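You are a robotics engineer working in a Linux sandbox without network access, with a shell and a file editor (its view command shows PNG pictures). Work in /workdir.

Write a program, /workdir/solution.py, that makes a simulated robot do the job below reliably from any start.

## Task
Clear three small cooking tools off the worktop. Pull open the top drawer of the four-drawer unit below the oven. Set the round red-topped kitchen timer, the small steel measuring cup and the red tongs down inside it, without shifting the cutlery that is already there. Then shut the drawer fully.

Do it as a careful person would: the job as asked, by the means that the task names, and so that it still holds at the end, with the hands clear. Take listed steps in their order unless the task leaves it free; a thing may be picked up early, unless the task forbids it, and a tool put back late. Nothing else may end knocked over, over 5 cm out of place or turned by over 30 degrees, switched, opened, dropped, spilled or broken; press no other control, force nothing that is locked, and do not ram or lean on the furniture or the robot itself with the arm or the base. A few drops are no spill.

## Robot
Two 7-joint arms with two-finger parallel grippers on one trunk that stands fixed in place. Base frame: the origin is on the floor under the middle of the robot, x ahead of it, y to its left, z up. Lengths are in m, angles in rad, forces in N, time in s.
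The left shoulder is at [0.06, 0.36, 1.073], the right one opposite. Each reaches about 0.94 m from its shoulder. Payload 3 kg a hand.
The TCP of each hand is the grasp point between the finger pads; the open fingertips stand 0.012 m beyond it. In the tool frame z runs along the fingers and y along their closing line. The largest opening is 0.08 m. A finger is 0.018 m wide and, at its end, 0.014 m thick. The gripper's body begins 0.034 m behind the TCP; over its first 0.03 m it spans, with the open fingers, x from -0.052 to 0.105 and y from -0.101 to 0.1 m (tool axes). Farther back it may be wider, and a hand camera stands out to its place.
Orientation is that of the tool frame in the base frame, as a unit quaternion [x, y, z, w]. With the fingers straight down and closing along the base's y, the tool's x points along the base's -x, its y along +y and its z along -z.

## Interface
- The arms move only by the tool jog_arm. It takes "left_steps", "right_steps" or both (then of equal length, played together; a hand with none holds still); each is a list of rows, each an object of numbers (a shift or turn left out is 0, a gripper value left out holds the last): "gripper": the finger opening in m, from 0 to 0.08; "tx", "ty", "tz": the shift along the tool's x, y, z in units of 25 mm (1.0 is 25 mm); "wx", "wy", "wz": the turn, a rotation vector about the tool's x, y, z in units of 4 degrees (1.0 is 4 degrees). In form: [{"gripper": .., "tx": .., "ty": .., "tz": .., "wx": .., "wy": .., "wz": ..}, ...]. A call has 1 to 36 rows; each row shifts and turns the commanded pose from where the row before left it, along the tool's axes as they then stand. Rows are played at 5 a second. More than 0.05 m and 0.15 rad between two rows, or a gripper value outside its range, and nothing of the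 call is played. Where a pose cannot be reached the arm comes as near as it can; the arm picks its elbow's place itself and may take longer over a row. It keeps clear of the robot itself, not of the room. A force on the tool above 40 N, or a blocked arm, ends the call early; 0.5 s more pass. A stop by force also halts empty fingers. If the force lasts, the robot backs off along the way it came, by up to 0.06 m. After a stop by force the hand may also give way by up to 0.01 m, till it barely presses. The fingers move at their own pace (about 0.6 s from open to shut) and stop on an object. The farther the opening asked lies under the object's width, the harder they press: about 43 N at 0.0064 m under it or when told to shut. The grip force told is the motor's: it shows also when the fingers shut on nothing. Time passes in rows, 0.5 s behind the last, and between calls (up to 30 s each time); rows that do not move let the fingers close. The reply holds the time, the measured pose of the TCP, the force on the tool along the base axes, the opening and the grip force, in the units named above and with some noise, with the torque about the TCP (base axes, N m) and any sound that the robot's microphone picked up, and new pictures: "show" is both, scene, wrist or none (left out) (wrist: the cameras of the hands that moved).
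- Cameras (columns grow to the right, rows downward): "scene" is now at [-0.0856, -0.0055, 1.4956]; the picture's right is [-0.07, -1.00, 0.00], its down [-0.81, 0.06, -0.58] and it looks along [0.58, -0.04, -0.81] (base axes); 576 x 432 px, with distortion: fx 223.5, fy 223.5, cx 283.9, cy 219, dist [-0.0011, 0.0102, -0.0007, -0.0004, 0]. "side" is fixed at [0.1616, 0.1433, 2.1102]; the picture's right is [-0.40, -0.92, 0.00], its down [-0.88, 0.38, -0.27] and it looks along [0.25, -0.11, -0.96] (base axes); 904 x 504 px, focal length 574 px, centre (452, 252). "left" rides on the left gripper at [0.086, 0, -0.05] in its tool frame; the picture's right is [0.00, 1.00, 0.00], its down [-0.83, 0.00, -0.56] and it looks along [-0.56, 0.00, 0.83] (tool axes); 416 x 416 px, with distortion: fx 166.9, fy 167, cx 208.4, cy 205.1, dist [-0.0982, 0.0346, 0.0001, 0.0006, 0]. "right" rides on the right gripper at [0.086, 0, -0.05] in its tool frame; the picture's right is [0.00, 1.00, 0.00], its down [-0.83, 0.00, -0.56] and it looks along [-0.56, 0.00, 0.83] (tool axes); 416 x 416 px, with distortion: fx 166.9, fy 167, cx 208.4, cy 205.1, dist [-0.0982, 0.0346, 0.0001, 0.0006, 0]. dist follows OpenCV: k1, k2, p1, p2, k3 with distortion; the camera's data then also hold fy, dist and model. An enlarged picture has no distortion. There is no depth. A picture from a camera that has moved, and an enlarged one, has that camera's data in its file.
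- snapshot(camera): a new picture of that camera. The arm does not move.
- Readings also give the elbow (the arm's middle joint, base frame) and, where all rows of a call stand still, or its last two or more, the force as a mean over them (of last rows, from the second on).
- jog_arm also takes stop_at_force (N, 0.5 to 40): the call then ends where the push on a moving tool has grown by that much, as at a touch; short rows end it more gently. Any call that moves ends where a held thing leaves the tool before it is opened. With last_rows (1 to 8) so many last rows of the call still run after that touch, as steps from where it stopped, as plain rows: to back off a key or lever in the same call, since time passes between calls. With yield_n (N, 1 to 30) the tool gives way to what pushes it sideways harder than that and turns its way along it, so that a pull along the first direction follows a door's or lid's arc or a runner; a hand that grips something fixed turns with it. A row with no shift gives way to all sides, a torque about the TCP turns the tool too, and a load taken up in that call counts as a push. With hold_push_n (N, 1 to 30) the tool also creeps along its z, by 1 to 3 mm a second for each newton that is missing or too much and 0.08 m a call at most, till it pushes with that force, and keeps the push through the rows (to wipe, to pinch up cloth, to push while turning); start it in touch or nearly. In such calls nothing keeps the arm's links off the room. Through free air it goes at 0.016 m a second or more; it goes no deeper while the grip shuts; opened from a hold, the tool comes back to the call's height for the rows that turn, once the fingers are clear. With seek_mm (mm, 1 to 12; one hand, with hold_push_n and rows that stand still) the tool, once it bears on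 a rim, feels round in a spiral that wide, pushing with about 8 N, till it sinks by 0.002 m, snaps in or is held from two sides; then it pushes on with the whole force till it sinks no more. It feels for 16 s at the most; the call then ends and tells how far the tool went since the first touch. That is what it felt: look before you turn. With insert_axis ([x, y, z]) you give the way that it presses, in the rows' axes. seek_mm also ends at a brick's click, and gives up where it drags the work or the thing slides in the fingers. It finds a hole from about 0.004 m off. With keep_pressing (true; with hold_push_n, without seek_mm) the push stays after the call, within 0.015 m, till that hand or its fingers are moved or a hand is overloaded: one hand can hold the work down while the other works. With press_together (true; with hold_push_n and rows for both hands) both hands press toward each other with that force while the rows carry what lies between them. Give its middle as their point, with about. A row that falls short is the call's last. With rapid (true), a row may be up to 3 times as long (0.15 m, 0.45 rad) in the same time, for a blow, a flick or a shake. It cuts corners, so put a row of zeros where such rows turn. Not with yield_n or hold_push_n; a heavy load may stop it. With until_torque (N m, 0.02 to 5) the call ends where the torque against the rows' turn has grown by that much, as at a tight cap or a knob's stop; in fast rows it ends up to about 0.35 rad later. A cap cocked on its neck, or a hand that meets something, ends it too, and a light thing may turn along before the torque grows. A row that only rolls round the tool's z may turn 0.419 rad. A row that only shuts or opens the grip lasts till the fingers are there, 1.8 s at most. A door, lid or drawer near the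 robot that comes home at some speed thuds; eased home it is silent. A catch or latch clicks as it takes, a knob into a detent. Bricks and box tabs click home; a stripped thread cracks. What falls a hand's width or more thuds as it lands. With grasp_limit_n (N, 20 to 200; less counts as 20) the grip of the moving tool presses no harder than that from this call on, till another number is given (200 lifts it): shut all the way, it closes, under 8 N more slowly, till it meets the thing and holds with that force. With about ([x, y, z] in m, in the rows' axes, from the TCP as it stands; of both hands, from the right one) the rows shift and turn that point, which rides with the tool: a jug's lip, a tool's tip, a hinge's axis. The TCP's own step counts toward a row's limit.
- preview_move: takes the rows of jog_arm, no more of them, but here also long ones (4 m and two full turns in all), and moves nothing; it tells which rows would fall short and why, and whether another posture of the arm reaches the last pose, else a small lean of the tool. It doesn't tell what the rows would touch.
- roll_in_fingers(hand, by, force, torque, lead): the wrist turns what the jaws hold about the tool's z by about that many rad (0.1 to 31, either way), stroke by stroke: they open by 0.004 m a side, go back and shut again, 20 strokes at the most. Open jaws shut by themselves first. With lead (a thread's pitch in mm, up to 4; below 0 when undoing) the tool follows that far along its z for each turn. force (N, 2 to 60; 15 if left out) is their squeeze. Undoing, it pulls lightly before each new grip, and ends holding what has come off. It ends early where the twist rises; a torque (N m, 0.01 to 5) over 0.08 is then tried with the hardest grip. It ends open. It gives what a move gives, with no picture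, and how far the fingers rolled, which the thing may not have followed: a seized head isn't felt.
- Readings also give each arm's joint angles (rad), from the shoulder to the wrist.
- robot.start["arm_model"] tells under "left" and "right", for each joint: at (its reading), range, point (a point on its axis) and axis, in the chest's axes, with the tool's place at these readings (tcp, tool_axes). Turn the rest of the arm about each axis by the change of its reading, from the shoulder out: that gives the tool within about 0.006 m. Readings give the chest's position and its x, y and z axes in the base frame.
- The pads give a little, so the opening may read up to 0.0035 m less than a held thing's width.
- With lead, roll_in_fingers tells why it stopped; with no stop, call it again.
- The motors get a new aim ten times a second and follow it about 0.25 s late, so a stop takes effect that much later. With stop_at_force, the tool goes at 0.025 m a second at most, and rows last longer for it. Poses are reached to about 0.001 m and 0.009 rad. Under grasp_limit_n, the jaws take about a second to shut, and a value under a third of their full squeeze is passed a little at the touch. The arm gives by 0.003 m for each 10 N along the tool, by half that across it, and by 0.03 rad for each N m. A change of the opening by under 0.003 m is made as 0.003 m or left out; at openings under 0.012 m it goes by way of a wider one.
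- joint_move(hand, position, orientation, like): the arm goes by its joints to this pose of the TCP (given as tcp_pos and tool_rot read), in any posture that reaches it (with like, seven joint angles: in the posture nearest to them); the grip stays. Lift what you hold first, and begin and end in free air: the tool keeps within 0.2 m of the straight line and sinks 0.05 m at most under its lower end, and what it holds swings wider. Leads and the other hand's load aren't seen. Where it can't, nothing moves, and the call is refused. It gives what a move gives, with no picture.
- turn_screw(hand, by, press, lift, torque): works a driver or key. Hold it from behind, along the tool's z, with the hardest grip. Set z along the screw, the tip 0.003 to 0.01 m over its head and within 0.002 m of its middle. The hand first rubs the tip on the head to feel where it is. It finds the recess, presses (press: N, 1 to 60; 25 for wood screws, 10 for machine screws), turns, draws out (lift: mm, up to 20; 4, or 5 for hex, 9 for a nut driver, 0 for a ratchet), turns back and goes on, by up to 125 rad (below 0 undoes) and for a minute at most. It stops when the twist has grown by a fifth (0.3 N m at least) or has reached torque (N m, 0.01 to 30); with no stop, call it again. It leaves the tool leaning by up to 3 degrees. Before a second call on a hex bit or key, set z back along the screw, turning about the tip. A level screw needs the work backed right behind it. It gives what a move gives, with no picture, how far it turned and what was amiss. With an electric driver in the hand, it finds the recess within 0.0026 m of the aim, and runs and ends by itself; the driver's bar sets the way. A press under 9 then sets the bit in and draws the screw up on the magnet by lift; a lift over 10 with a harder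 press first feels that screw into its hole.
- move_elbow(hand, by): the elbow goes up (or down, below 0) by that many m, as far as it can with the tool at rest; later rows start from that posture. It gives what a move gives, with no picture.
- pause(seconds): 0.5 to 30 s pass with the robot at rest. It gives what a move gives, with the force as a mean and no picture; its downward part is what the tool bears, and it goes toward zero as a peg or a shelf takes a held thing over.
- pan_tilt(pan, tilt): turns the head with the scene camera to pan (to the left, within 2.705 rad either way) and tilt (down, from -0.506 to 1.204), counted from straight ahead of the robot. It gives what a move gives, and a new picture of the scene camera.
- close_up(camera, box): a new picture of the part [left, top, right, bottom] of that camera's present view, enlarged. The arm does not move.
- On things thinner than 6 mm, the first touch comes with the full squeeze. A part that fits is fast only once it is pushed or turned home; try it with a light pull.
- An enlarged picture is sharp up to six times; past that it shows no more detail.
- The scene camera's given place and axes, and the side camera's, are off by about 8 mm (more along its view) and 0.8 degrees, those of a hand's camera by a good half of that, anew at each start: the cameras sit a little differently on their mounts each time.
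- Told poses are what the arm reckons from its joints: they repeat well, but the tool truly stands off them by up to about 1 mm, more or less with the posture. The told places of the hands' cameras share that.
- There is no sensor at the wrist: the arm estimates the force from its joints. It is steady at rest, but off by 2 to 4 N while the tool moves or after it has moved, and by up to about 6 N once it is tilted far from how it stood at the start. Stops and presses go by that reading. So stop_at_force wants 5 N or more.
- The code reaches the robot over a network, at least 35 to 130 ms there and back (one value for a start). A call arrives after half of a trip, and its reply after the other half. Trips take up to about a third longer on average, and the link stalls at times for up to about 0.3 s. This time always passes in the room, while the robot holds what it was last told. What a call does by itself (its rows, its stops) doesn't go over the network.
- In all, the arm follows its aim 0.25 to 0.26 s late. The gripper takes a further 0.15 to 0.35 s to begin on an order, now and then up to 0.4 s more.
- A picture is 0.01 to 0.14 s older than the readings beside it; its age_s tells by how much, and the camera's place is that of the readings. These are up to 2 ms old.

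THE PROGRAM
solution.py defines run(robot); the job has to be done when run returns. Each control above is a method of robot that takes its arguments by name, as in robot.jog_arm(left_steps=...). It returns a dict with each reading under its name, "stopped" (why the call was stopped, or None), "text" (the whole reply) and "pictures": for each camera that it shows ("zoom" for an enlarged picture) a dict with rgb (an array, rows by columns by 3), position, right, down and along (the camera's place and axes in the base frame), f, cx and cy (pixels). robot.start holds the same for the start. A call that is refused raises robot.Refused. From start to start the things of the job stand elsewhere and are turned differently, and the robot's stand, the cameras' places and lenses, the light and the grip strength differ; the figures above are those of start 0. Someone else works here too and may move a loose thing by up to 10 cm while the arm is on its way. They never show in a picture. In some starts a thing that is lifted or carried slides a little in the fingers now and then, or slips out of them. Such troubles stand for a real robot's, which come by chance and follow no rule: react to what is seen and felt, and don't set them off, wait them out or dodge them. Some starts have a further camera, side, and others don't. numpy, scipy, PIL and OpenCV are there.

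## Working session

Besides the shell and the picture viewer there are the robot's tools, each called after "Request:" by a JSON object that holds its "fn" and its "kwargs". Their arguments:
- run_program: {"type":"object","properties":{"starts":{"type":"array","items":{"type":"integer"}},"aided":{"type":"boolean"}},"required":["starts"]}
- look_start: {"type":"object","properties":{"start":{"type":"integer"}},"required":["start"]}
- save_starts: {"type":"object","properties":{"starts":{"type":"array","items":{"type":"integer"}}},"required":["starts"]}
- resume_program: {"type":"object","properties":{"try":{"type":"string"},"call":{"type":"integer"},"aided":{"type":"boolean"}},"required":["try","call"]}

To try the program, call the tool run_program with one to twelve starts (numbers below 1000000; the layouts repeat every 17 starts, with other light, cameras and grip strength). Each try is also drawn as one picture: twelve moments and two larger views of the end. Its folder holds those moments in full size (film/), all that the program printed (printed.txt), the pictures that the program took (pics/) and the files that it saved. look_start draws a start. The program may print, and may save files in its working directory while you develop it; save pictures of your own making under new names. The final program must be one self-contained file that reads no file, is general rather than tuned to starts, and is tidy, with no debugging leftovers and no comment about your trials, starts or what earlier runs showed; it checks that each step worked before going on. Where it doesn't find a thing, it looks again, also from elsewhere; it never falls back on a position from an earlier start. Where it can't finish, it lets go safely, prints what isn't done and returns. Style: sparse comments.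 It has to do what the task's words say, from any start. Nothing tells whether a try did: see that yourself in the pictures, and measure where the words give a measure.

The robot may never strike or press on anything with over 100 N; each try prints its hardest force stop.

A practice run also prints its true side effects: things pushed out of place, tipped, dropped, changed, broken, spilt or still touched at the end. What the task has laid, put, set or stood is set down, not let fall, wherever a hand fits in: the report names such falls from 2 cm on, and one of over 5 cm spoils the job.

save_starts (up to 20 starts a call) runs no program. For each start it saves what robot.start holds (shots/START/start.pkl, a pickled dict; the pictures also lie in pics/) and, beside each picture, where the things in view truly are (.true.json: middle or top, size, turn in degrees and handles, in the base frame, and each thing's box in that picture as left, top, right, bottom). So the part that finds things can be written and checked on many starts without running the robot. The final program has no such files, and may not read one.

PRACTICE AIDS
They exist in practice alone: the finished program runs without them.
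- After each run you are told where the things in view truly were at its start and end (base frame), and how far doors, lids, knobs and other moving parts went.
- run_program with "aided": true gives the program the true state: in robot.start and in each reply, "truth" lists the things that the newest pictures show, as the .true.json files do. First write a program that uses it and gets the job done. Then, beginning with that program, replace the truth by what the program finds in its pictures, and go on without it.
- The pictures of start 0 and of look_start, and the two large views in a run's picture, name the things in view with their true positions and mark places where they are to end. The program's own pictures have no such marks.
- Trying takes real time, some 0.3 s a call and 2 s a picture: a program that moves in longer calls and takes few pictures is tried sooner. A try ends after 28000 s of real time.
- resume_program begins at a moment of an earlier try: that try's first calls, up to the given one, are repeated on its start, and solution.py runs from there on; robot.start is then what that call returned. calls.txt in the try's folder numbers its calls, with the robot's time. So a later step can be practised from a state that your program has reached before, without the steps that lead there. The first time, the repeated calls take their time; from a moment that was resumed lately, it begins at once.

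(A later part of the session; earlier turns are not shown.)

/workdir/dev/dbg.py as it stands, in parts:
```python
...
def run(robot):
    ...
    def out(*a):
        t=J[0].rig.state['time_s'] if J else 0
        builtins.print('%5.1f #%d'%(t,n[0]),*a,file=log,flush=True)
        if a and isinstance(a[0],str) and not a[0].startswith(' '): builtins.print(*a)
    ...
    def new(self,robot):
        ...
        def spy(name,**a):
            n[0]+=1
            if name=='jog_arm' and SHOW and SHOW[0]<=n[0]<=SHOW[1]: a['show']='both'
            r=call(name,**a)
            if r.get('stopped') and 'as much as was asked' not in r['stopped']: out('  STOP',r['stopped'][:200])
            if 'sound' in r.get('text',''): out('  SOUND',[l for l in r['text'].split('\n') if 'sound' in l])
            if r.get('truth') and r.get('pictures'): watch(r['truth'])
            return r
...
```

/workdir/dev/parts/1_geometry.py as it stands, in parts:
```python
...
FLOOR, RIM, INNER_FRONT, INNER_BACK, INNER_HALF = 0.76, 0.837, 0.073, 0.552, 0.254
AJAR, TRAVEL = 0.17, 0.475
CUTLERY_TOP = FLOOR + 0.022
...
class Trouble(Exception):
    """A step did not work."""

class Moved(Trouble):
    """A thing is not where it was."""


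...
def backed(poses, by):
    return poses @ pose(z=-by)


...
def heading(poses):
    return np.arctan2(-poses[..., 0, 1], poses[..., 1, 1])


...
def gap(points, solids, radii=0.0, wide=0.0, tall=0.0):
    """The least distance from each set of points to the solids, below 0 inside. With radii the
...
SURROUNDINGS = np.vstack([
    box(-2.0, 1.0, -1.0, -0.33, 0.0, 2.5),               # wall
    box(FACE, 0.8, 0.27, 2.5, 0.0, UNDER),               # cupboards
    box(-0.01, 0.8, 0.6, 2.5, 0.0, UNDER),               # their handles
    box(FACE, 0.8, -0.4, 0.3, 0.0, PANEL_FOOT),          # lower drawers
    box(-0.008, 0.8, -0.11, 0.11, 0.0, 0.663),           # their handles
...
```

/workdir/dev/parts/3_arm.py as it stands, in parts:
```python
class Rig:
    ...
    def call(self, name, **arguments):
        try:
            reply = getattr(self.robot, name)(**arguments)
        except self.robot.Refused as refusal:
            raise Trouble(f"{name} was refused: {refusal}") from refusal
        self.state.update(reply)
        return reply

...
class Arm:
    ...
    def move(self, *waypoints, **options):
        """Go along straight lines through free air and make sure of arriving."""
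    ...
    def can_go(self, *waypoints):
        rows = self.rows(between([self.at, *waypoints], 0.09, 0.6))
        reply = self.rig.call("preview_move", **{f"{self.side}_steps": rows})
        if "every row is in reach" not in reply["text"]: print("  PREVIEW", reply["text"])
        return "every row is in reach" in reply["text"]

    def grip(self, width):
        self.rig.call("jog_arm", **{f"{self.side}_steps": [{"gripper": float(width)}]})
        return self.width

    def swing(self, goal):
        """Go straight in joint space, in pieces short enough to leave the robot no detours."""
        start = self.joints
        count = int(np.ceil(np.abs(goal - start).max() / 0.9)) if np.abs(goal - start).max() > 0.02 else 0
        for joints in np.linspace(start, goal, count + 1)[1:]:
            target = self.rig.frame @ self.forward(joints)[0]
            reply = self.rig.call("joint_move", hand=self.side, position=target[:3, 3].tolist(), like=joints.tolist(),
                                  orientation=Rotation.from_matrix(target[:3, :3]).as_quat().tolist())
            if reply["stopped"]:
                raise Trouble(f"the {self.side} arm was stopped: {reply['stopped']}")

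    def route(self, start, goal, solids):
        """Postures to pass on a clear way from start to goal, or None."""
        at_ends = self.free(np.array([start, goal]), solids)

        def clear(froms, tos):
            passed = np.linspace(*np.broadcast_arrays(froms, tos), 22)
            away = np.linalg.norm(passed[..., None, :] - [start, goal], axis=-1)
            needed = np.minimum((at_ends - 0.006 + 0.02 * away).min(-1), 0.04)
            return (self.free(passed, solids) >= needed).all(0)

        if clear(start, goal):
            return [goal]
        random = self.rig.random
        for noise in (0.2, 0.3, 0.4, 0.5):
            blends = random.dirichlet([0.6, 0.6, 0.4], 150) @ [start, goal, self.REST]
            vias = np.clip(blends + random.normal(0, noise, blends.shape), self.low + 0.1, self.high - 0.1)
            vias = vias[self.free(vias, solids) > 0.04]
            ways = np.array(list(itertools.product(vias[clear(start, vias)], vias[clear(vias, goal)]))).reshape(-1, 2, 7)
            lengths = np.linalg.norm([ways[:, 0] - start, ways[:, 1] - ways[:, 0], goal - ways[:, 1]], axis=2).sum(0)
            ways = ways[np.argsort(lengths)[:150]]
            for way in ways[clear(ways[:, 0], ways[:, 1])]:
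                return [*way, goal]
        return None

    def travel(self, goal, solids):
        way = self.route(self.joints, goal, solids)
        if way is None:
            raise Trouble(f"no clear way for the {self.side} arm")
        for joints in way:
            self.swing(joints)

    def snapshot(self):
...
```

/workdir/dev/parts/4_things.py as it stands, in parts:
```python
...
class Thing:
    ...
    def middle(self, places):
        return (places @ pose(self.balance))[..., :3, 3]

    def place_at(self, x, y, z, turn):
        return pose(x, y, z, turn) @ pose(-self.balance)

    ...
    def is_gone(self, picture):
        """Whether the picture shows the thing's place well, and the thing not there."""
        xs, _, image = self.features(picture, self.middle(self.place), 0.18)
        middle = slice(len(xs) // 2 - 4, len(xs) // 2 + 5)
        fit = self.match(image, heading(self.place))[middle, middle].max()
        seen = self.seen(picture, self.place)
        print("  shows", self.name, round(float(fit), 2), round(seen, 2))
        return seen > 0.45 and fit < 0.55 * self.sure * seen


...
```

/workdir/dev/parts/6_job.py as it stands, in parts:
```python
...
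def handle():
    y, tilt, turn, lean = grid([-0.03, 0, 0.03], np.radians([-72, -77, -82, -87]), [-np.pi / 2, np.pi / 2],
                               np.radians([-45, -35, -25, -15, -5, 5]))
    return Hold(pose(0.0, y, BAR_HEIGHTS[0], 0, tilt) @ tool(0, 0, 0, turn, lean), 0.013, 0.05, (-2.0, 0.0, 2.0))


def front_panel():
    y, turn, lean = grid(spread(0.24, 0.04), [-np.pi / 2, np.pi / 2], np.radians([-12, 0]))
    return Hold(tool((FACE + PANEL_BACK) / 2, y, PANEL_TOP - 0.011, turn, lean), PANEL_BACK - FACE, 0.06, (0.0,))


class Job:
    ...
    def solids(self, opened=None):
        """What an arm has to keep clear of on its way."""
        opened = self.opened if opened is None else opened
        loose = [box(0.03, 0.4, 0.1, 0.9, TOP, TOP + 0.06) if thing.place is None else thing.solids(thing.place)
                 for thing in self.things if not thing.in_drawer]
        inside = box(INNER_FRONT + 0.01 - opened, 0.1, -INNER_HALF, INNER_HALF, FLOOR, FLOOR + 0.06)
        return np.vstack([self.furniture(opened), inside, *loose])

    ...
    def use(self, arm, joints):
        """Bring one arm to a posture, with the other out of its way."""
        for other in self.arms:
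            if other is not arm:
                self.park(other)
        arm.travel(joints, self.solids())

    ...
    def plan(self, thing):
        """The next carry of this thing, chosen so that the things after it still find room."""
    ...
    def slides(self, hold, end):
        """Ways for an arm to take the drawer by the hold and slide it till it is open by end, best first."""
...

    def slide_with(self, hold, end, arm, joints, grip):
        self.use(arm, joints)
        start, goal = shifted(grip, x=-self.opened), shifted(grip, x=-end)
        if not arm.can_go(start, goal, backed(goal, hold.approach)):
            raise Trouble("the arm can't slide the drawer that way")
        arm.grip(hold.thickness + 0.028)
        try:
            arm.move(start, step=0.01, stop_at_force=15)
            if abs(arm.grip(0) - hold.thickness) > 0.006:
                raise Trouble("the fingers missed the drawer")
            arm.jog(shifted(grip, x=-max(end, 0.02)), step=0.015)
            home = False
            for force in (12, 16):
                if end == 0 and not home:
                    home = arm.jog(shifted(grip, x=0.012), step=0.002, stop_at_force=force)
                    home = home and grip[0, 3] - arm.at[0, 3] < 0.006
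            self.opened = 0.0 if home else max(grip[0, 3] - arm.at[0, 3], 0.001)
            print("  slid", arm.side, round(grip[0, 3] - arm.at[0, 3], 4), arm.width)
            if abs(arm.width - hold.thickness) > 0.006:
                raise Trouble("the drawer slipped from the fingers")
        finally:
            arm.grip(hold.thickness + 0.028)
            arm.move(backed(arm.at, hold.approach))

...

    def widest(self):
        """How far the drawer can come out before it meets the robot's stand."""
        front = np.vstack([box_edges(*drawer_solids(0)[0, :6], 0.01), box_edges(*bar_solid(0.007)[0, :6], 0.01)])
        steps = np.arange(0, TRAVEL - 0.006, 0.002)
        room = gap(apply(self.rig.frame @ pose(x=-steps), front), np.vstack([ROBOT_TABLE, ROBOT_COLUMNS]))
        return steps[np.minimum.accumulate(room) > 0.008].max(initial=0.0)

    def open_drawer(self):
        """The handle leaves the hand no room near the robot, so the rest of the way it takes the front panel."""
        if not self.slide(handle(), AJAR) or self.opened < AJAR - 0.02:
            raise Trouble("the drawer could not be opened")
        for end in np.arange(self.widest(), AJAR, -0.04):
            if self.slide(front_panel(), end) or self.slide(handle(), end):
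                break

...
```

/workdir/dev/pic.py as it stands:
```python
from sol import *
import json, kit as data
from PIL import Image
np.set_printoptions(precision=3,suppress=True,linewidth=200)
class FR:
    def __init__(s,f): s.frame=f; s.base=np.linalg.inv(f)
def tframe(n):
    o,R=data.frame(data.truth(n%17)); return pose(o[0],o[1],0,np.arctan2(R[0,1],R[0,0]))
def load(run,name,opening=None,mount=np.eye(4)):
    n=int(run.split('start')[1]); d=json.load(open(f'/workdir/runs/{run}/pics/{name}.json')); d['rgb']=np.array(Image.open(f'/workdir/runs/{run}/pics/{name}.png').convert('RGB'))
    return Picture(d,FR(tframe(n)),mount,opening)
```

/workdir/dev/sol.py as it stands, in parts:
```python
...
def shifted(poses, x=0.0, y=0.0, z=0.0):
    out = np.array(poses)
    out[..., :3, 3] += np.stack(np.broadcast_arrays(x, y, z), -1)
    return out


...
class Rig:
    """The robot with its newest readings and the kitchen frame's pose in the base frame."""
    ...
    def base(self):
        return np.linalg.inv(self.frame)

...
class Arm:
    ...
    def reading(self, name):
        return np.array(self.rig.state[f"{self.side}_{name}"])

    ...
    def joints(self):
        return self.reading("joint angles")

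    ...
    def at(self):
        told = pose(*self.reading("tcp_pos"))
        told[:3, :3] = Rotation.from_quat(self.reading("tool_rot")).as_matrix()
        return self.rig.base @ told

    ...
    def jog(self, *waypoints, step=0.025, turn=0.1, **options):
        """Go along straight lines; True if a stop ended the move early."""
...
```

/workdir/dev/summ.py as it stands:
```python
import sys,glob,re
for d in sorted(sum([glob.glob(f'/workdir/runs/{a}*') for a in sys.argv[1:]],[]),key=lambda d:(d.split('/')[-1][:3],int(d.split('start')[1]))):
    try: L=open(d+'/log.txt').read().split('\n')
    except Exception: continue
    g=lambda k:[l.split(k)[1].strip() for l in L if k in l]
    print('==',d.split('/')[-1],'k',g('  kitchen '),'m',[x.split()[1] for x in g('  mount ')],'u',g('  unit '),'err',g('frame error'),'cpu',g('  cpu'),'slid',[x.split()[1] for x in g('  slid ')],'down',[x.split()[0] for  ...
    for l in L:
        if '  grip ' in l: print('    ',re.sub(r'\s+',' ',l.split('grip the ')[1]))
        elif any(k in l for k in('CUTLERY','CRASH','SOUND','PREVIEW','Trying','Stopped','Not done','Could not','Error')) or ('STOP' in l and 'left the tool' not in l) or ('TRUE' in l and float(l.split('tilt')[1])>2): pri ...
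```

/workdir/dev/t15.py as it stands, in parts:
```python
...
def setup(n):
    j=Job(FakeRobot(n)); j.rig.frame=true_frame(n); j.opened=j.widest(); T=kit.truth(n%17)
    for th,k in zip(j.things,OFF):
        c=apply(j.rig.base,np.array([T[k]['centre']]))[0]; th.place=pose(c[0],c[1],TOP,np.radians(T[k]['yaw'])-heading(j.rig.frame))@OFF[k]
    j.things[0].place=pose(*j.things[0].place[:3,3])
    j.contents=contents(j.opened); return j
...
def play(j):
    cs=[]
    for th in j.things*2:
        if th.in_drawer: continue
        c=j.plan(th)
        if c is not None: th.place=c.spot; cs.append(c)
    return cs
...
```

```bash
cd /workdir/dev; python3 summ.py 020
```

```text
== 020_start34 k ['0.96'] m ['0.87', '0.84'] u ['0.36 0.64'] err ['[-2.857 -0.389] 0.00'] cpu ['105'] slid ['0.1685', '0.4604', '0.1705', '-0.0014'] down ['0.0003', '-0.0004', '-0.0003']
  !  71.6 #50 Trying again: joint_move was refused: it found no way there; nothing moved.
     timer left [0. 0. 0.032] rise 0 to [0.379 0.106 0.76 ] 0 lift 0.055 in 0.0
     measuring cup left [0.11 0. 0.05] rise 0 to [0.395 0.191 0.76 ] -150 lift 0.055 in 0.0
  ! 204.5 #118 Trying again: the measuring cup had been moved.
     measuring cup left [0.072 0. 0.05 ] rise 15 to [0.363 0.195 0.76 ] -142 lift 0.055 in 0.0
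     tongs right [0.12 0. 0.018] rise 15 to [0.304 0.058 0.76 ] -65 lift 0.035 in 0.006
== 020_start36 k ['0.8'] m ['0.85', '0.92'] u ['0.33 0.58'] err ['[-2.378 -1.275] -0.09'] cpu ['77'] slid ['0.1692', '0.4682', '0.172', '-0.0012'] down ['0.0003', '-0.0023', '0.0002']
     timer left [0. 0. 0.035] rise -15 to [0.419 0.126 0.76 ] 1 lift 0.085 in 0.006
     measuring cup right [0.092 0. 0.05 ] rise 0 to [ 0.402 -0.165 0.76 ] 159 lift 0.055 in 0.0
     tongs right [0.15 0. 0.018] rise 0 to [0.361 0.176 0.76 ] -94 lift 0.035 in 0.0
== 020_start37 k ['0.96'] m ['0.89', '0.87'] u ['0.37 0.65'] err ['[ 0.641 -2.059] 0.03'] cpu ['88'] slid ['0.1697', '0.464', '0.1717', '0.0013'] down ['0.0012', '-0.002', '0.0004']
     timer left [0. 0. 0.035] rise 15 to [0.359 0.076 0.76 ] -15 lift 0.055 in 0.0
     measuring cup left [0.11 0. 0.05] rise 0 to [0.413 0.143 0.76 ] -177 lift 0.055 in 0.0
     tongs right [0.09 0. 0.018] rise 0 to [0.309 0.022 0.76 ] -63 lift 0.035 in 0.013
== 020_start38 k ['0.93'] m ['0.84', '0.89'] u ['0.32 0.77'] err ['[1.486 1.299] 0.13'] cpu ['67'] slid ['0.1696', '0.4662', '0.1717', '0.0023'] down ['0.0005', '-0.0017', '0.0003']
     timer left [0. 0. 0.032] rise 0 to [0.385 0.038 0.76 ] -168 lift 0.055 in 0.0
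     measuring cup left [0.072 0. 0.05 ] rise 0 to [0.39 0.131 0.76 ] -178 lift 0.055 in 0.0
     tongs left [0.12 0. 0.018] rise 0 to [0.315 0.029 0.76 ] -73 lift 0.035 in 0.0
== 020_start39 k ['0.94'] m ['0.87', '0.93'] u ['0.33 0.7'] err ['[-2.725 -0.054] -0.04'] cpu ['58'] slid ['0.1681', '0.4683', '0.1711', '-0.0021'] down ['0.0009', '-0.0015', '0.0005']
     timer left [0. 0. 0.032] rise 0 to [0.392 0.098 0.76 ] 62 lift 0.035 in 0.0
     measuring cup left [0.092 0. 0.05 ] rise 15 to [0.387 0.199 0.76 ] -143 lift 0.055 in 0.0
     tongs left [0.09 0. 0.018] rise 0 to [0.316 0.047 0.76 ] -67 lift 0.035 in 0.001
== 020_start41 k ['0.9'] m ['0.88', '0.9'] u ['0.35 0.72'] err ['[-1.518  0.23 ] -0.13'] cpu ['25'] slid ['0.0041', '0.0031'] down []
  !  69.7 #49   STOP stopped in row 3 (right hand): the force on the tool passed its limit at 40 N (the readings are from after the stop); the commanded p
  !  93.9 #64 Stopped: the drawer could not be opened.
  !  93.9 #64 Not done: the timer not in the drawer, the measuring cup not in the drawer, the tongs not in the drawer.
== 020_start42 k ['0.92'] m ['0.85', '0.9'] u ['0.31 0.78'] err ['[0.488 1.12 ] 0.09'] cpu ['60'] slid ['0.1693', '0.466', '0.1712', '0.0011'] down ['0.0013', '-0.001', '0.0006']
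     timer left [0. 0. 0.032] rise 0 to [0.382 0.039 0.76 ] 174 lift 0.035 in 0.0
     measuring cup left [0.072 0. 0.05 ] rise 0 to [0.389 0.126 0.76 ] 172 lift 0.055 in 0.0
     tongs left [0.15 0. 0.018] rise 0 to [0.305 0.059 0.76 ] -75 lift 0.035 in 0.0
== 020_start45 k ['0.92'] m ['0.84', '0.93'] u ['0.32 0.65'] err ['[-1.703  0.4  ] 0.11'] cpu ['125'] slid ['0.1686', '0.4672', '0.1712', '0.0012'] down ['0.042', '0.0364', '0.0002', '-0.0004', '-0.0008']
     timer left [0. 0. 0.032] rise 0 to [0.39 0.079 0.76 ] 126 lift 0.035 in 0.0
  ! 135.2 #86 Trying again: the left hand was stopped: stopped in row 12 (left hand): the held thing left the tool; the commanded pose is now the measured
     timer left [0. 0. 0.042] rise 54 to [0.415 0.091 0.76 ] 0 lift 0.035 in 0.0
  ! 170.4 #100 Trying again: the timer had been moved.
     timer right [0. 0. 0.04] rise 42 to [ 0.37 -0.171 0.76 ] -15 lift 0.035 in 0.0
  ! 222.9 #127 Trying again: the right hand was stopped: stopped in row 7 (right hand): the held thing left the tool; the commanded pose is now the measur
     timer left [0. 0. 0.038] rise 30 to [0.381 0.161 0.76 ] 0 lift 0.035 in 0.001
     measuring cup left [0.072 0. 0.05 ] rise 0 to [0.402 0.074 0.76 ] 171 lift 0.035 in 0.0
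     tongs left [0.09 0. 0.018] rise 0 to [0.318 0.042 0.76 ] -73 lift 0.035 in 0.0
== 020_start46 k ['0.94'] m ['0.84', '0.93'] u ['0.35 0.73'] err ['[-2.169  0.106] -0.07'] cpu ['89'] slid ['0.1682', '0.4701', '0.1713', '-0.0012'] down ['0.0002', '-0.0012', '-0.0018']
     timer left [0. 0. 0.032] rise 0 to [ 0.38 -0.069 0.76 ] 110 lift 0.055 in 0.0
     measuring cup left [0.092 0. 0.05 ] rise 0 to [0.344 0.014 0.76 ] 168 lift 0.055 in 0.0
  ! 208.9 #125 Trying again: the fingers missed the measuring cup.
     measuring cup left [0.092 0. 0.05 ] rise 0 to [0.339 0.017 0.76 ] 168 lift 0.055 in 0.0
     tongs left [0.237 0.031 0.027] rise 0 to [ 0.479 -0.044 0.76 ] 113 lift 0.035 in 0.033
== 020_start47 k ['0.97'] m ['0.83', '0.88'] u ['0.38 0.73'] err ['[ 0.153 -0.806] -0.02'] cpu ['67'] slid ['0.1696', '0.4664', '0.1717', '0.0024'] down ['0.0021', '0.0032', '0.0012']
     timer left [0. 0. 0.042] rise 54 to [0.402 0.153 0.76 ] 37 lift 0.055 in 0.0
     measuring cup left [-0.037 0. 0.043] rise 35 to [0.381 0.068 0.76 ] -58 lift 0.055 in 0.0
     tongs right [0.09 0. 0.018] rise 15 to [0.318 0. 0.76 ] -52 lift 0.035 in 0.056
```

```bash
cd /workdir/runs; tail -12 020_start41/log.txt | cut -c1-420; sed -n '38,66p' 020_start41/calls.txt | tr '\n' ';'; ls 020_start41 020_start41/film; grep -B8 -A12 "missed" 020_start46/log.txt | cut -c1-160; grep -B3 -A3 "refused" 020_start34/log.txt | cut -c1-160
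```

```text
 41.9 #34   shows the tongs 0.0 0.0
 41.9 #34   find the measuring cup [0.064 0.653 0.91 ] 0.55 1.0
 47.0 #38   shows the timer 0.92 1.0
 47.0 #38   shows the measuring cup 0.0 0.0
 47.0 #38   find the tongs [0.029 0.247 0.91 ] 0.72 1.0
 69.7 #49   STOP stopped in row 3 (right hand): the force on the tool passed its limit at 40 N (the readings are from after the stop); the commanded pose is now the measured one
 69.7 #49   slid right 0.0041 0.0119
 82.3 #58   slid right 0.0031 0.0119
 93.9 #64 Stopped: the drawer could not be opened.
 93.9 #64 Not done: the timer not in the drawer, the measuring cup not in the drawer, the tongs not in the drawer.
 93.9 #64   frame error [-1.518  0.23 ] -0.13
 93.9 #64   cpu 25
38 47.2 s close_up;39 52.0 s joint_move;40 53.7 s joint_move;41 58.2 s joint_move;42 60.0 s joint_move;43 61.5 s joint_move;44 63.0 s joint_move;45 63.1 s preview_move;46 64.5 s jog_arm;47 67.1 s jog_arm;48 68.3 s jog_arm;49 69.7 s jog_arm;50 71.0 s jog_arm;51 71.9 s jog_arm;52 73.7 s joint_move;53 73.8 s preview_move;54 74.6 s jog_arm;55 77.2 s jog_arm;56 78.4 s jog_arm;57 79.4 s jog_arm;58 82.3 s jog_arm;59 83.5 s jog_arm;60 84.5 s jog_arm;61 89.2 s joint_move;62 90.7 s joint_move;63 92.3 s joint_move;64 93.9 s joint_move;020_start41:
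calls.txt
film
film.png
log.txt
pics
printed.txt
solution.py

020_start41/film:
00_0s.png
01_5s.png
02_19s.png
03_24s.png
04_32s.png
05_45s.png
06_52s.png
07_64s.png
08_70s.png
09_77s.png
10_89s.png
11_94s.png
181.3 #110   find the measuring cup [0.199 0.649 0.91 ] 0.75 1.0
181.3 #110   plan [60, 60] ['l0.08', 'l0.43'] 0.51
181.3 #110   grip the measuring cup left [0.092 0.    0.05 ] rise 0 to [0.344 0.014 0.76 ] 168 lift 0.055 in 0.0
196.8 #115   shows the measuring cup 0.49 0.66
199.1 #117   TRUE measuring cup [0.154 0.611 0.936] yaw -195 tilt 0
199.1 #117   shows the measuring cup 0.02 0.45
200.6 #119   shows the measuring cup 0.06 0.18
202.1 #121   shows the measuring cup 0.03 0.04
208.9 #125 Trying again: the fingers missed the measuring cup.
212.4 #129   shows the tongs 0.0 0.0
212.4 #129   find the measuring cup [0.197 0.598 0.91 ] 0.67 1.0
215.3 #132   shows the tongs 0.0 0.0
215.3 #132   find the measuring cup [0.197 0.598 0.91 ] 0.74 1.0
215.3 #132   plan [60, 60] ['l0.08', 'l0.42'] 0.5
215.3 #132   grip the measuring cup left [0.092 0.    0.05 ] rise 0 to [0.339 0.017 0.76 ] 168 lift 0.055 in 0.0
234.9 #140   shows the measuring cup 0.56 0.89
237.1 #142   shows the measuring cup 0.49 0.79
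238.7 #144   shows the measuring cup 0.41 0.69
240.2 #146   shows the measuring cup 0.31 0.46
258.2 #153   down -0.0012 0.0191
267.0 #159   TRUE measuring cup [0.299 0.026 0.786] yaw -191 tilt 0
 46.1 #36   shows the measuring cup 0.0 0.0
 46.1 #36   find the tongs [0.098 0.22  0.91 ] 0.83 1.0
 69.2 #47   slid left 0.1685 0.0118
 71.6 #50 Trying again: joint_move was refused: it found no way there; nothing moved.
 91.9 #59   slid left 0.4604 0.0179
112.1 #73   unseen 1303
117.5 #78   unseen 0
```

View /workdir/runs/020_start41/film.png

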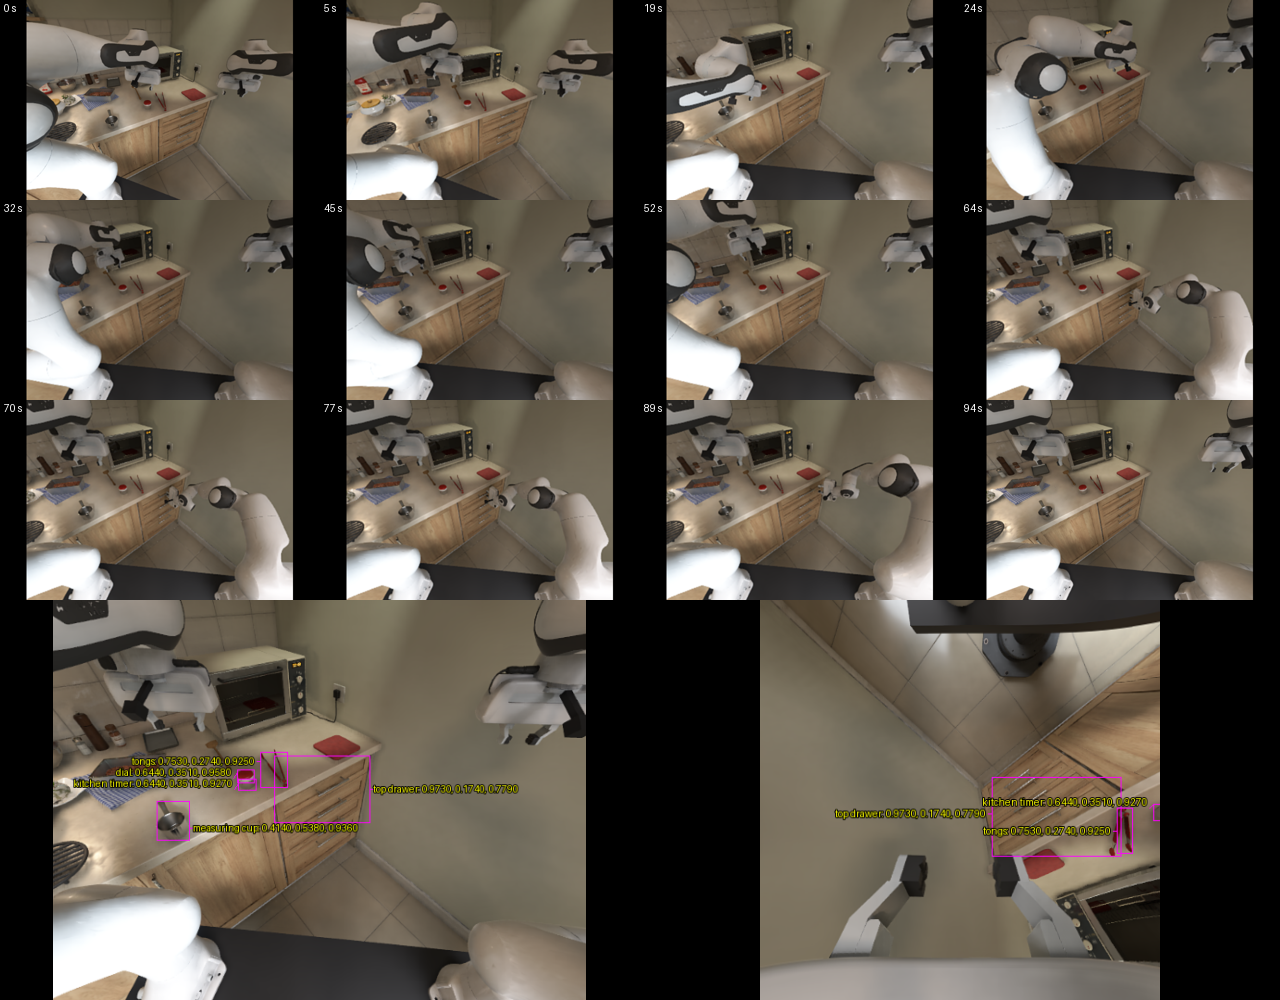

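```bash
cd /workdir; cat > solution.py <<'E'
import sys; sys.path.insert(0,'/workdir/dev')
from sol import *
from pic import tframe
def run(robot):
    rig=Rig(robot); rig.frame=tframe(41); arm=Arm(rig,'right')
    def tell(t): print(t,arm.at[:3,3].round(4),(rig.base[:3,:3]@arm.reading('force')).round(1),(rig.base[:3,:3]@arm.reading('ft_torque')).round(2),arm.width,arm.joints.round(2))
    print(arm.at.round(3)); tell('start')
    start=arm.at
    for d in (0.002,0.004,0.007,0.01,0.014,0.018,0.024,0.03,0.04,0.06,0.09):
        s=arm.jog(shifted(start,x=-d),step=0.005); tell((d,s))
E
```

```text
(no output)
```

Request:
{"fn": "resume_program", "kwargs": {"try": "020_start41", "call": 48, "aided": true}}

```text
start 41: the program ran to its end; ended at 80 s after 11 calls; force stops 0; side effects: drawers drawer4 is still touched; picture: runs/021_start41/film.png
truly, at the start (base frame, m): top drawer middle [0.973, 0.174, 0.779], slid to 0.0 (shut 0.0, open 0.475); kitchen timer middle [0.644, 0.351, 0.927], turned -105.0 degrees; measuring cup middle [0.414, 0.538, 0.936], turned 45.0 degrees; tongs middle [0.753, 0.274, 0.925], turned 29.0 degrees; dial middle [0.644, 0.351, 0.958], turned to 0.0 degrees (shut 0.0, open 355.0)
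truly, at the end (base frame, m): top drawer middle [0.911, 0.112, 0.779], slid to 0.088 (shut 0.0, open 0.475); kitchen timer middle [0.644, 0.351, 0.927], turned -105.0 degrees; measuring cup middle [0.414, 0.538, 0.936], turned 45.0 degrees; tongs middle [0.753, 0.274, 0.925], turned 29.0 degrees; pot holder middle [0.969, 0.0, 0.916]; second drawer middle [0.973, 0.174, 0.635], slid to 0.0 (shut 0.0, open 0.475); dial middle [0.644, 0.351, 0.958], turned to 0.0 degrees (shut 0.0, open 355.0)
truly, parts that move: top drawer slides from 0 (shut) to 475 (open) mm: 0 at the start, 0 to 88 on the way, 88 at the end; dial turns from 0 (shut) to 355 (open) degrees: 0 at the start, 0 to 0 on the way, 0 at the end; oven door turns from 0 (shut) to 88 (open) degrees: 0 at the start, 0 to 0 on the way, 0 at the end; second drawer slides from 0 (shut) to 475 (open) mm: 0 at the start, 0 to 0 on the way, 0 at the end; third drawer slides from 0 (shut) to 475 (open) mm: 0 at the start, 0 to 0 on the way, 0 at the end
[[-0.082  0.051  0.995 -0.002]
 [ 0.997  0.     0.082  0.001]
 [ 0.004  0.999 -0.051  0.797]
 [ 0.     0.     0.     1.   ]]
start [-0.002  0.001  0.797] [-3.   2.7 -5.9] [-0.37 -0.64 -0.02] 0.0119 [ 0.1   1.17  0.38  1.31  2.31  0.79 -1.35]
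(0.002, False) [-0.002  0.001  0.797] [ 0.8  1.9 -6. ] [-0.11 -0.62  0.1 ] 0.0119 [ 0.1   1.17  0.38  1.31  2.31  0.79 -1.35]
(0.004, False) [-0.004  0.001  0.797] [ 9.4  1.1 -5.4] [ 0.04 -0.52 -0.06] 0.0119 [ 0.09  1.17  0.38  1.32  2.31  0.8  -1.36]
(0.007, False) [-0.007  0.001  0.797] [16.3 -0.  -6.2] [ 0.16 -0.69 -0.06] 0.0119 [ 0.08  1.16  0.38  1.34  2.31  0.8  -1.37]
(0.01, False) [-0.013  0.001  0.797] [11.7  1.6 -5.8] [ 0.09 -0.64  0.04] 0.0119 [ 0.08  1.14  0.38  1.38  2.32  0.8  -1.37]
(0.014, False) [-0.018  0.001  0.797] [ 6.1  3.4 -6.8] [-0.21 -0.62 -0.07] 0.0119 [ 0.06  1.14  0.38  1.4   2.31  0.83 -1.38]
(0.018, False) [-0.019  0.001  0.797] [ 6.9  4.5 -6.5] [ 0.11 -0.62 -0.05] 0.0119 [ 0.06  1.13  0.38  1.4   2.31  0.83 -1.38]
(0.024, False) [-0.028  0.001  0.797] [ 1.7  5.4 -5.1] [-0.06 -0.53  0.07] 0.0119 [ 0.04  1.11  0.39  1.44  2.32  0.85 -1.4 ]
(0.03, False) [-0.032  0.001  0.797] [ 3.8  5.9 -3.7] [ 0.12 -0.47  0.05] 0.0119 [ 0.04  1.1   0.39  1.46  2.33  0.84 -1.4 ]
(0.04, False) [-0.041  0.001  0.797] [ 4.7  7.9 -3.4] [ 0.14 -0.51 -0.12] 0.0119 [ 0.02  1.08  0.39  1.51  2.33  0.86 -1.42]
(0.06, False) [-0.063  0.001  0.797] [ 4.2  6.6 -3.6] [ 0.21 -0.74  0.12] 0.0119 [-0.02  1.04  0.39  1.6   2.33  0.91 -1.44]
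(0.09, False) [-0.092  0.001  0.797] [ 4.3  4.7 -4.2] [ 0.25 -0.85  0.17] 0.0119 [-0.06  0.99  0.39  1.72  2.32  0.96 -1.47]
```

```bash
cd /workdir/dev; cp wrapper.py ../solution.py; python3 - <<'E'
import re
def sub(f,a,b):
    s=open(f).read(); assert a in s,(f,a); open(f,'w').write(s.replace(a,b))
sub('parts/1_geometry.py','''class Moved(Trouble):''','''class Refusal(Trouble):
    """The robot refused a call, so nothing moved."""


class Moved(Trouble):''')
sub('parts/3_arm.py','raise Trouble(f"{name} was refused','raise Refusal(f"{name} was refused')
sub('parts/3_arm.py','''    def swing(self, goal):''','''    def swing(self, goal, piece=0.9):''')
sub('parts/3_arm.py','''.max() / 0.9)) if''','''.max() / piece)) if''')
sub('parts/3_arm.py','''    def route(self, start, goal, solids):''','''    def route(self, start, goal, solids, detour=False):''')
sub('parts/3_arm.py','''        if clear(start, goal):''','''        if clear(start, goal) and not detour:''')
sub('parts/3_arm.py','''        way = self.route(self.joints, goal, solids)
        if way is None:
            raise Trouble(f"no clear way for the {self.side} arm")
        for joints in way:
            self.swing(joints)
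''','''        for piece, detour in ((0.9, False), (0.35, False), (0.5, True), (0.5, True)):
            way = self.route(self.joints, goal, solids, detour)
            if way is not None:
                with contextlib.suppress(Refusal):
                    for joints in way:
                        self.swing(joints, piece)
                    return
        raise Trouble(f"no clear way for the {self.side} arm")
''')
sub('parts/4_things.py','seen > 0.45 and','seen > 0.3 and')
s=open('parts/6_job.py').read()
a=s.index('    def slide_with('); b=s.index('    def widest(')
s=s[:a]+'''    def draw_along(self, arm, grip, end):
        """Slide the gripped drawer, slowly where its catch lets go and takes; returns how far it is open then."""
        def opened():
            return max(grip[0, 3] - arm.at[0, 3], 0.001)

        if self.opened < CATCH < end:
            arm.jog(shifted(grip, x=-CATCH), step=0.002)
        arm.jog(shifted(grip, x=-max(end, CATCH)), step=0.01, stop_at_force=25)
        for force in (12, 18):
            if end == 0 and opened() < CATCH + 0.01:
                if arm.jog(shifted(grip, x=0.012), step=0.002, stop_at_force=force) and opened() < 0.006:
                    return 0.0
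        return opened()

    def slide_with(self, hold, end, arm, joints, grip):
        self.use(arm, joints)
        start, goal = shifted(grip, x=-self.opened), shifted(grip, x=-end)
        if not arm.can_go(start, goal, backed(goal, hold.approach)):
            raise Trouble("the arm can't slide the drawer that way")
        arm.grip(hold.thickness + 0.028)
        try:
            arm.move(start, step=0.01, stop_at_force=15)
            if abs(arm.grip(0) - hold.thickness) > 0.006:
                raise Trouble("the fingers missed the drawer")
            self.opened = self.draw_along(arm, grip, end)
            print("  slid", arm.side, round(grip[0, 3] - arm.at[0, 3], 4), arm.width)
            if abs(arm.width - hold.thickness) > 0.006:
                raise Trouble("the drawer slipped from the fingers")
        finally:
            arm.grip(hold.thickness + 0.028)
            arm.move(backed(arm.at, hold.approach))
        if abs(self.opened - end) > min(end, 0.025):
            raise Trouble("the drawer stopped short")

    def slide(self, hold, end):
        """Slide the drawer till it is open by end; False if that does not work."""
        for attempt in range(4):
            options = self.slides(hold, end)
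            if not options:
                break
            try:
                self.slide_with(hold, end, *options[attempt ** 2 % len(options)])
                return True
            except Trouble as trouble:
                print(f"Trying again: {trouble}.")
        return False

'''+s[b:]
s=s.replace('''        if not self.slide(handle(), AJAR) or self.opened < AJAR - 0.02:''','''        if not self.slide(handle(), AJAR):''')
s=s.replace('''            if self.slide(front_panel(), end) or self.slide(handle(), end):''','''            if end < self.opened + 0.02 or self.slide(front_panel(), end) or self.slide(handle(), end):''')
open('parts/6_job.py','w').write(s)
sub('parts/1_geometry.py','AJAR, TRAVEL = 0.17, 0.475','CATCH, AJAR, TRAVEL = 0.024, 0.17, 0.475')
sub('dbg.py',"            r=call(name,**a)\n","            try: r=call(name,**a)\n            except Exception as e: out('  REFUSED',e,a,[x.joints for x in self.arms]); raise\n")
sub('summ.py',"'CUTLERY',","'CUTLERY','REFUSED',")
E
./build.sh
cat > t17.py <<'E'
# fuzz: one thing displaced by up to 10 cm and turned
from t15 import *
import traceback
sol.print=lambda *a:None
rng=np.random.default_rng(int(sys.argv[1]))
for rep in range(int(sys.argv[2])):
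  for n in rng.permutation(17):
    j=setup(int(n)); k=rng.integers(3); th=j.things[k]
    others=np.vstack([o.solids(o.place) for o in j.things if o is not th]+[SURROUNDINGS])
    while True:
        a=rng.uniform(0,7); r=rng.uniform(0.04,0.1); m=th.middle(th.place)+[r*np.cos(a),r*np.sin(a),0]
        P=th.place_at(*m,heading(th.place)+rng.uniform(-0.5,0.5)*(k>0))
        if m[0]>0.04 and th.gap(P,others)>0.004: break
    cs=[]; t=time.time()
    try:
        for i,t2 in enumerate(j.things):
            if i==k: th.place=P
            c=j.plan(t2)
            if c is not None: t2.place=c.spot; cs.append(c)
        cs+=play(j)
    except Exception: print(traceback.format_exc())
    print('%s layout %d thing %d to %s %d'%('OK  ' if len(cs)==3 else 'FAIL',n,k,P[:2,3].round(3),np.degrees(heading(P))),[tell(c) for c in cs],'%.0fs'%(time.time()-t),flush=True)
E
export OMP_NUM_THREADS=1 OPENBLAS_NUM_THREADS=1; (nohup python3 t17.py 1 4 > fz1.txt 2>&1 &); (nohup python3 t17.py 2 4 > fz2.txt 2>&1 &); echo started
```

```text
started
```

Request:
{"fn": "run_program", "kwargs": {"starts": [41,48,49,50,34,40], "aided": true}}

```text
start 41: the program ran to its end; ended at 339 s after 188 calls; force stops 0; side effects: none; picture: runs/022_start41/film.png
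truly, at the start (base frame, m): top drawer middle [0.973, 0.174, 0.779], slid to 0.0 (shut 0.0, open 0.475); kitchen timer middle [0.644, 0.351, 0.927], turned -105.0 degrees; measuring cup middle [0.414, 0.538, 0.936], turned 45.0 degrees; tongs middle [0.753, 0.274, 0.925], turned 29.0 degrees; dial middle [0.644, 0.351, 0.958], turned to 0.0 degrees (shut 0.0, open 355.0)
truly, at the end (base frame, m): top drawer middle [0.973, 0.174, 0.779], slid to 0.0 (shut 0.0, open 0.475); kitchen timer middle [1.028, 0.382, 0.778], turned -103.0 degrees; measuring cup middle [0.95, 0.373, 0.786], turned -89.0 degrees; tongs middle [1.109, 0.228, 0.775], turned -27.0 degrees
truly, parts that move: top drawer slides from 0 (shut) to 475 (open) mm: 0 at the start, 0 to 468.2 on the way, 0 at the end; dial turns from 0 (shut) to 355 (open) degrees: 0 at the start, 0 to 0 on the way, 0 at the end; oven door turns from 0 (shut) to 88 (open) degrees: 0 at the start, 0 to 0 on the way, 0 at the end; second drawer slides from 0 (shut) to 475 (open) mm: 0 at the start, 0 to 0 on the way, 0 at the end; third drawer slides from 0 (shut) to 475 (open) mm: 0 at the start, 0 to 0 on the way, 0 at the end
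All three are in the drawer and it is shut.

start 48: the program ran to its end; ended at 316 s after 176 calls; force stops 0; side effects: none; picture: runs/022_start48/film.png
truly, at the start (base frame, m): top drawer middle [0.862, -0.215, 0.779], slid to 0.0 (shut 0.0, open 0.475); kitchen timer middle [0.814, 0.214, 0.927], turned -74.0 degrees; measuring cup middle [0.774, 0.365, 0.936], turned 19.0 degrees; tongs middle [0.82, 0.003, 0.925], turned 171.0 degrees; dial middle [0.814, 0.214, 0.958], turned to 0.0 degrees (shut 0.0, open 355.0); pot holder middle [0.735, -0.335, 0.916]; worktop oven plug middle [0.95, -0.538, 1.07], turned -180.0 degrees
truly, at the end (base frame, m): top drawer middle [0.861, -0.215, 0.779], slid to 0.0004 (shut 0.0, open 0.475); kitchen timer middle [0.957, -0.171, 0.778], turned -76.0 degrees; measuring cup middle [0.987, -0.07, 0.786], turned -145.0 degrees; tongs middle [1.025, -0.249, 0.775], turned -103.0 degrees
truly, parts that move: top drawer slides from 0 (shut) to 475 (open) mm: 0 at the start, 0 to 462.6 on the way, 0.4 at the end; dial turns from 0 (shut) to 355 (open) degrees: 0 at the start, 0 to 0 on the way, 0 at the end; oven door turns from 0 (shut) to 88 (open) degrees: 0 at the start, 0 to 0 on the way, 0 at the end; second drawer slides from 0 (shut) to 475 (open) mm: 0 at the start, 0 to 0 on the way, 0 at the end; third drawer slides from 0 (shut) to 475 (open) mm: 0 at the start, 0 to 0 on the way, 0 at the end
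All three are in the drawer and it is shut.

start 49: the program ran to its end; ended at 431 s after 260 calls; force stops 0; side effects: none; picture: runs/022_start49/film.png
truly, at the start (base frame, m): top drawer middle [1.044, 0.104, 0.779], slid to 0.0 (shut 0.0, open 0.475); kitchen timer middle [0.612, 0.292, 0.927], turned 93.0 degrees; measuring cup middle [0.454, 0.537, 0.936], turned 118.0 degrees; tongs middle [0.735, 0.365, 0.925], turned -53.0 degrees; dial middle [0.612, 0.292, 0.958], turned to 0.0 degrees (shut 0.0, open 355.0)
truly, at the end (base frame, m): top drawer middle [1.044, 0.104, 0.779], slid to 0.0005 (shut 0.0, open 0.475); kitchen timer middle [1.229, 0.055, 0.778], turned 37.0 degrees; measuring cup middle [1.207, 0.181, 0.786], turned 82.0 degrees; tongs middle [1.05, 0.244, 0.775], turned 122.0 degrees
truly, parts that move: top drawer slides from 0 (shut) to 475 (open) mm: 0 at the start, 0 to 465.5 on the way, 0.5 at the end; dial turns from 0 (shut) to 355 (open) degrees: 0 at the start, 0 to 0.1 on the way, 0.1 at the end; oven door turns from 0 (shut) to 88 (open) degrees: 0 at the start, 0 to 0 on the way, 0 at the end; second drawer slides from 0 (shut) to 475 (open) mm: 0 at the start, 0 to 0 on the way, 0 at the end; third drawer slides from 0 (shut) to 475 (open) mm: 0 at the start, 0 to 0 on the way, 0 at the end
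Trying again: the right hand was stopped: stopped in row 5 (right hand): the held thing left the tool; the commanded pose is now the measured one.
Trying again: the left hand was stopped: stopped in row 5 (left hand): the held thing left the tool; the commanded pose is now the measured one.
Trying again: the left hand was stopped: stopped in row 20 (left hand): the held thing left the tool; the commanded pose is now the measured one.
All three are in the drawer and it is shut.

start 50: the program ran to its end; ended at 399 s after 243 calls; force stops 0; side effects: none; picture: runs/022_start50/film.png
truly, at the start (base frame, m): top drawer middle [0.973, 0.245, 0.779], slid to 0.0 (shut 0.0, open 0.475); kitchen timer middle [0.514, 0.537, 0.927], turned -50.0 degrees; measuring cup middle [0.501, 0.684, 0.936], turned -41.0 degrees; tongs middle [0.732, 0.317, 0.925], turned 137.0 degrees; dial middle [0.514, 0.537, 0.958], turned to 0.0 degrees (shut 0.0, open 355.0)
truly, at the end (base frame, m): top drawer middle [0.973, 0.245, 0.779], slid to 0.0003 (shut 0.0, open 0.475); kitchen timer middle [1.024, 0.427, 0.778], turned -53.0 degrees; measuring cup middle [0.957, 0.422, 0.786], turned -72.0 degrees; tongs middle [1.127, 0.29, 0.775], turned -19.0 degrees
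truly, parts that move: top drawer slides from 0 (shut) to 475 (open) mm: 0 at the start, 0 to 472.7 on the way, 0.3 at the end; dial turns from 0 (shut) to 355 (open) degrees: 0 at the start, 0 to 0.2 on the way, 0.2 at the end; oven door turns from 0 (shut) to 88 (open) degrees: 0 at the start, 0 to 0 on the way, 0 at the end; second drawer slides from 0 (shut) to 475 (open) mm: 0 at the start, 0 to 0 on the way, 0 at the end; third drawer slides from 0 (shut) to 475 (open) mm: 0 at the start, 0 to 0 on the way, 0 at the end
Trying again: the timer had been moved.
Trying again: the left hand was stopped: stopped in row 5 (left hand): the held thing left the tool; the commanded pose is now the measured one.
All three are in the drawer and it is shut.

start 34: the program ran to its end; ended at 350 s after 195 calls; force stops 0; side effects: none; picture: runs/022_start34/film.png
truly, at the start (base frame, m): top drawer middle [0.862, -0.215, 0.779], slid to 0.0 (shut 0.0, open 0.475); kitchen timer middle [0.652, -0.01, 0.927], turned 155.0 degrees; measuring cup middle [0.697, 0.372, 0.936], turned -166.0 degrees; tongs middle [0.843, -0.012, 0.925], turned -14.0 degrees; dial middle [0.652, -0.01, 0.958], turned to 0.0 degrees (shut 0.0, open 355.0); pot holder middle [0.735, -0.335, 0.916]
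truly, at the end (base frame, m): top drawer middle [0.862, -0.215, 0.779], slid to 0.0 (shut 0.0, open 0.475); kitchen timer middle [0.987, -0.17, 0.778], turned 155.0 degrees; measuring cup middle [0.973, -0.088, 0.786], turned -174.0 degrees; tongs middle [0.985, -0.302, 0.775], turned -69.0 degrees
truly, parts that move: top drawer slides from 0 (shut) to 475 (open) mm: 0 at the start, 0 to 462.6 on the way, 0 at the end; dial turns from 0 (shut) to 355 (open) degrees: 0 at the start, 0 to 0 on the way, 0 at the end; oven door turns from 0 (shut) to 88 (open) degrees: 0 at the start, 0 to 0 on the way, 0 at the end; second drawer slides from 0 (shut) to 475 (open) mm: 0 at the start, 0 to 0 on the way, 0 at the end; third drawer slides from 0 (shut) to 475 (open) mm: 0 at the start, 0 to 0 on the way, 0 at the end; right base cupboard door turns from 0 (shut) to 108 (open) degrees: 0 at the start, 0 to 0 on the way, 0 at the end; oven temperature dial turns from 0 (shut) to 250 (open) degrees: 0 at the start, 0 to 0 on the way, 0 at the end; oven mode dial turns from 0 (shut) to 120 (open) degrees: 0 at the start, 0 to 0 on the way, 0 at the end
All three are in the drawer and it is shut.

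start 40: the program ran to its end; ended at 311 s after 177 calls; force stops 0; side effects: none; picture: runs/022_start40/film.png
truly, at the start (base frame, m): top drawer middle [0.761, 0.316, 0.779], slid to 0.0 (shut 0.0, open 0.475); kitchen timer middle [0.465, 0.474, 0.927], turned -48.0 degrees; measuring cup middle [0.247, 0.688, 0.936], turned -13.0 degrees; tongs middle [0.523, 0.53, 0.925], turned -45.0 degrees; dial middle [0.465, 0.474, 0.958], turned to 0.0 degrees (shut 0.0, open 355.0); pot holder middle [0.757, 0.142, 0.916]
truly, at the end (base frame, m): top drawer middle [0.761, 0.316, 0.779], slid to -0.0 (shut 0.0, open 0.475); kitchen timer middle [0.703, 0.197, 0.778], turned -46.0 degrees; measuring cup middle [0.841, 0.304, 0.786], turned -125.0 degrees; tongs middle [0.666, 0.379, 0.775], turned 47.0 degrees
truly, parts that move: top drawer slides from 0 (shut) to 475 (open) mm: 0 at the start, 0 to 333.2 on the way, -0 at the end; dial turns from 0 (shut) to 355 (open) degrees: 0 at the start, 0 to 0.1 on the way, 0.1 at the end; oven door turns from 0 (shut) to 88 (open) degrees: 0 at the start, 0 to 0 on the way, 0 at the end; oven mode dial turns from 0 (shut) to 120 (open) degrees: 0 at the start, 0 to 0 on the way, 0 at the end; oven timer dial turns from 0 (shut) to 270 (open) degrees: 0 at the start, 0 to 0 on the way, 0 at the end; oven temperature dial turns from 0 (shut) to 250 (open) degrees: 0 at the start, 0 to 0 on the way, 0 at the end; second drawer slides from 0 (shut) to 475 (open) mm: 0 at the start, 0 to 0 on the way, 0 at the end; third drawer slides from 0 (shut) to 475 (open) mm: 0 at the start, 0 to 0 on the way, 0 at the end
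All three are in the drawer and it is shut.
```

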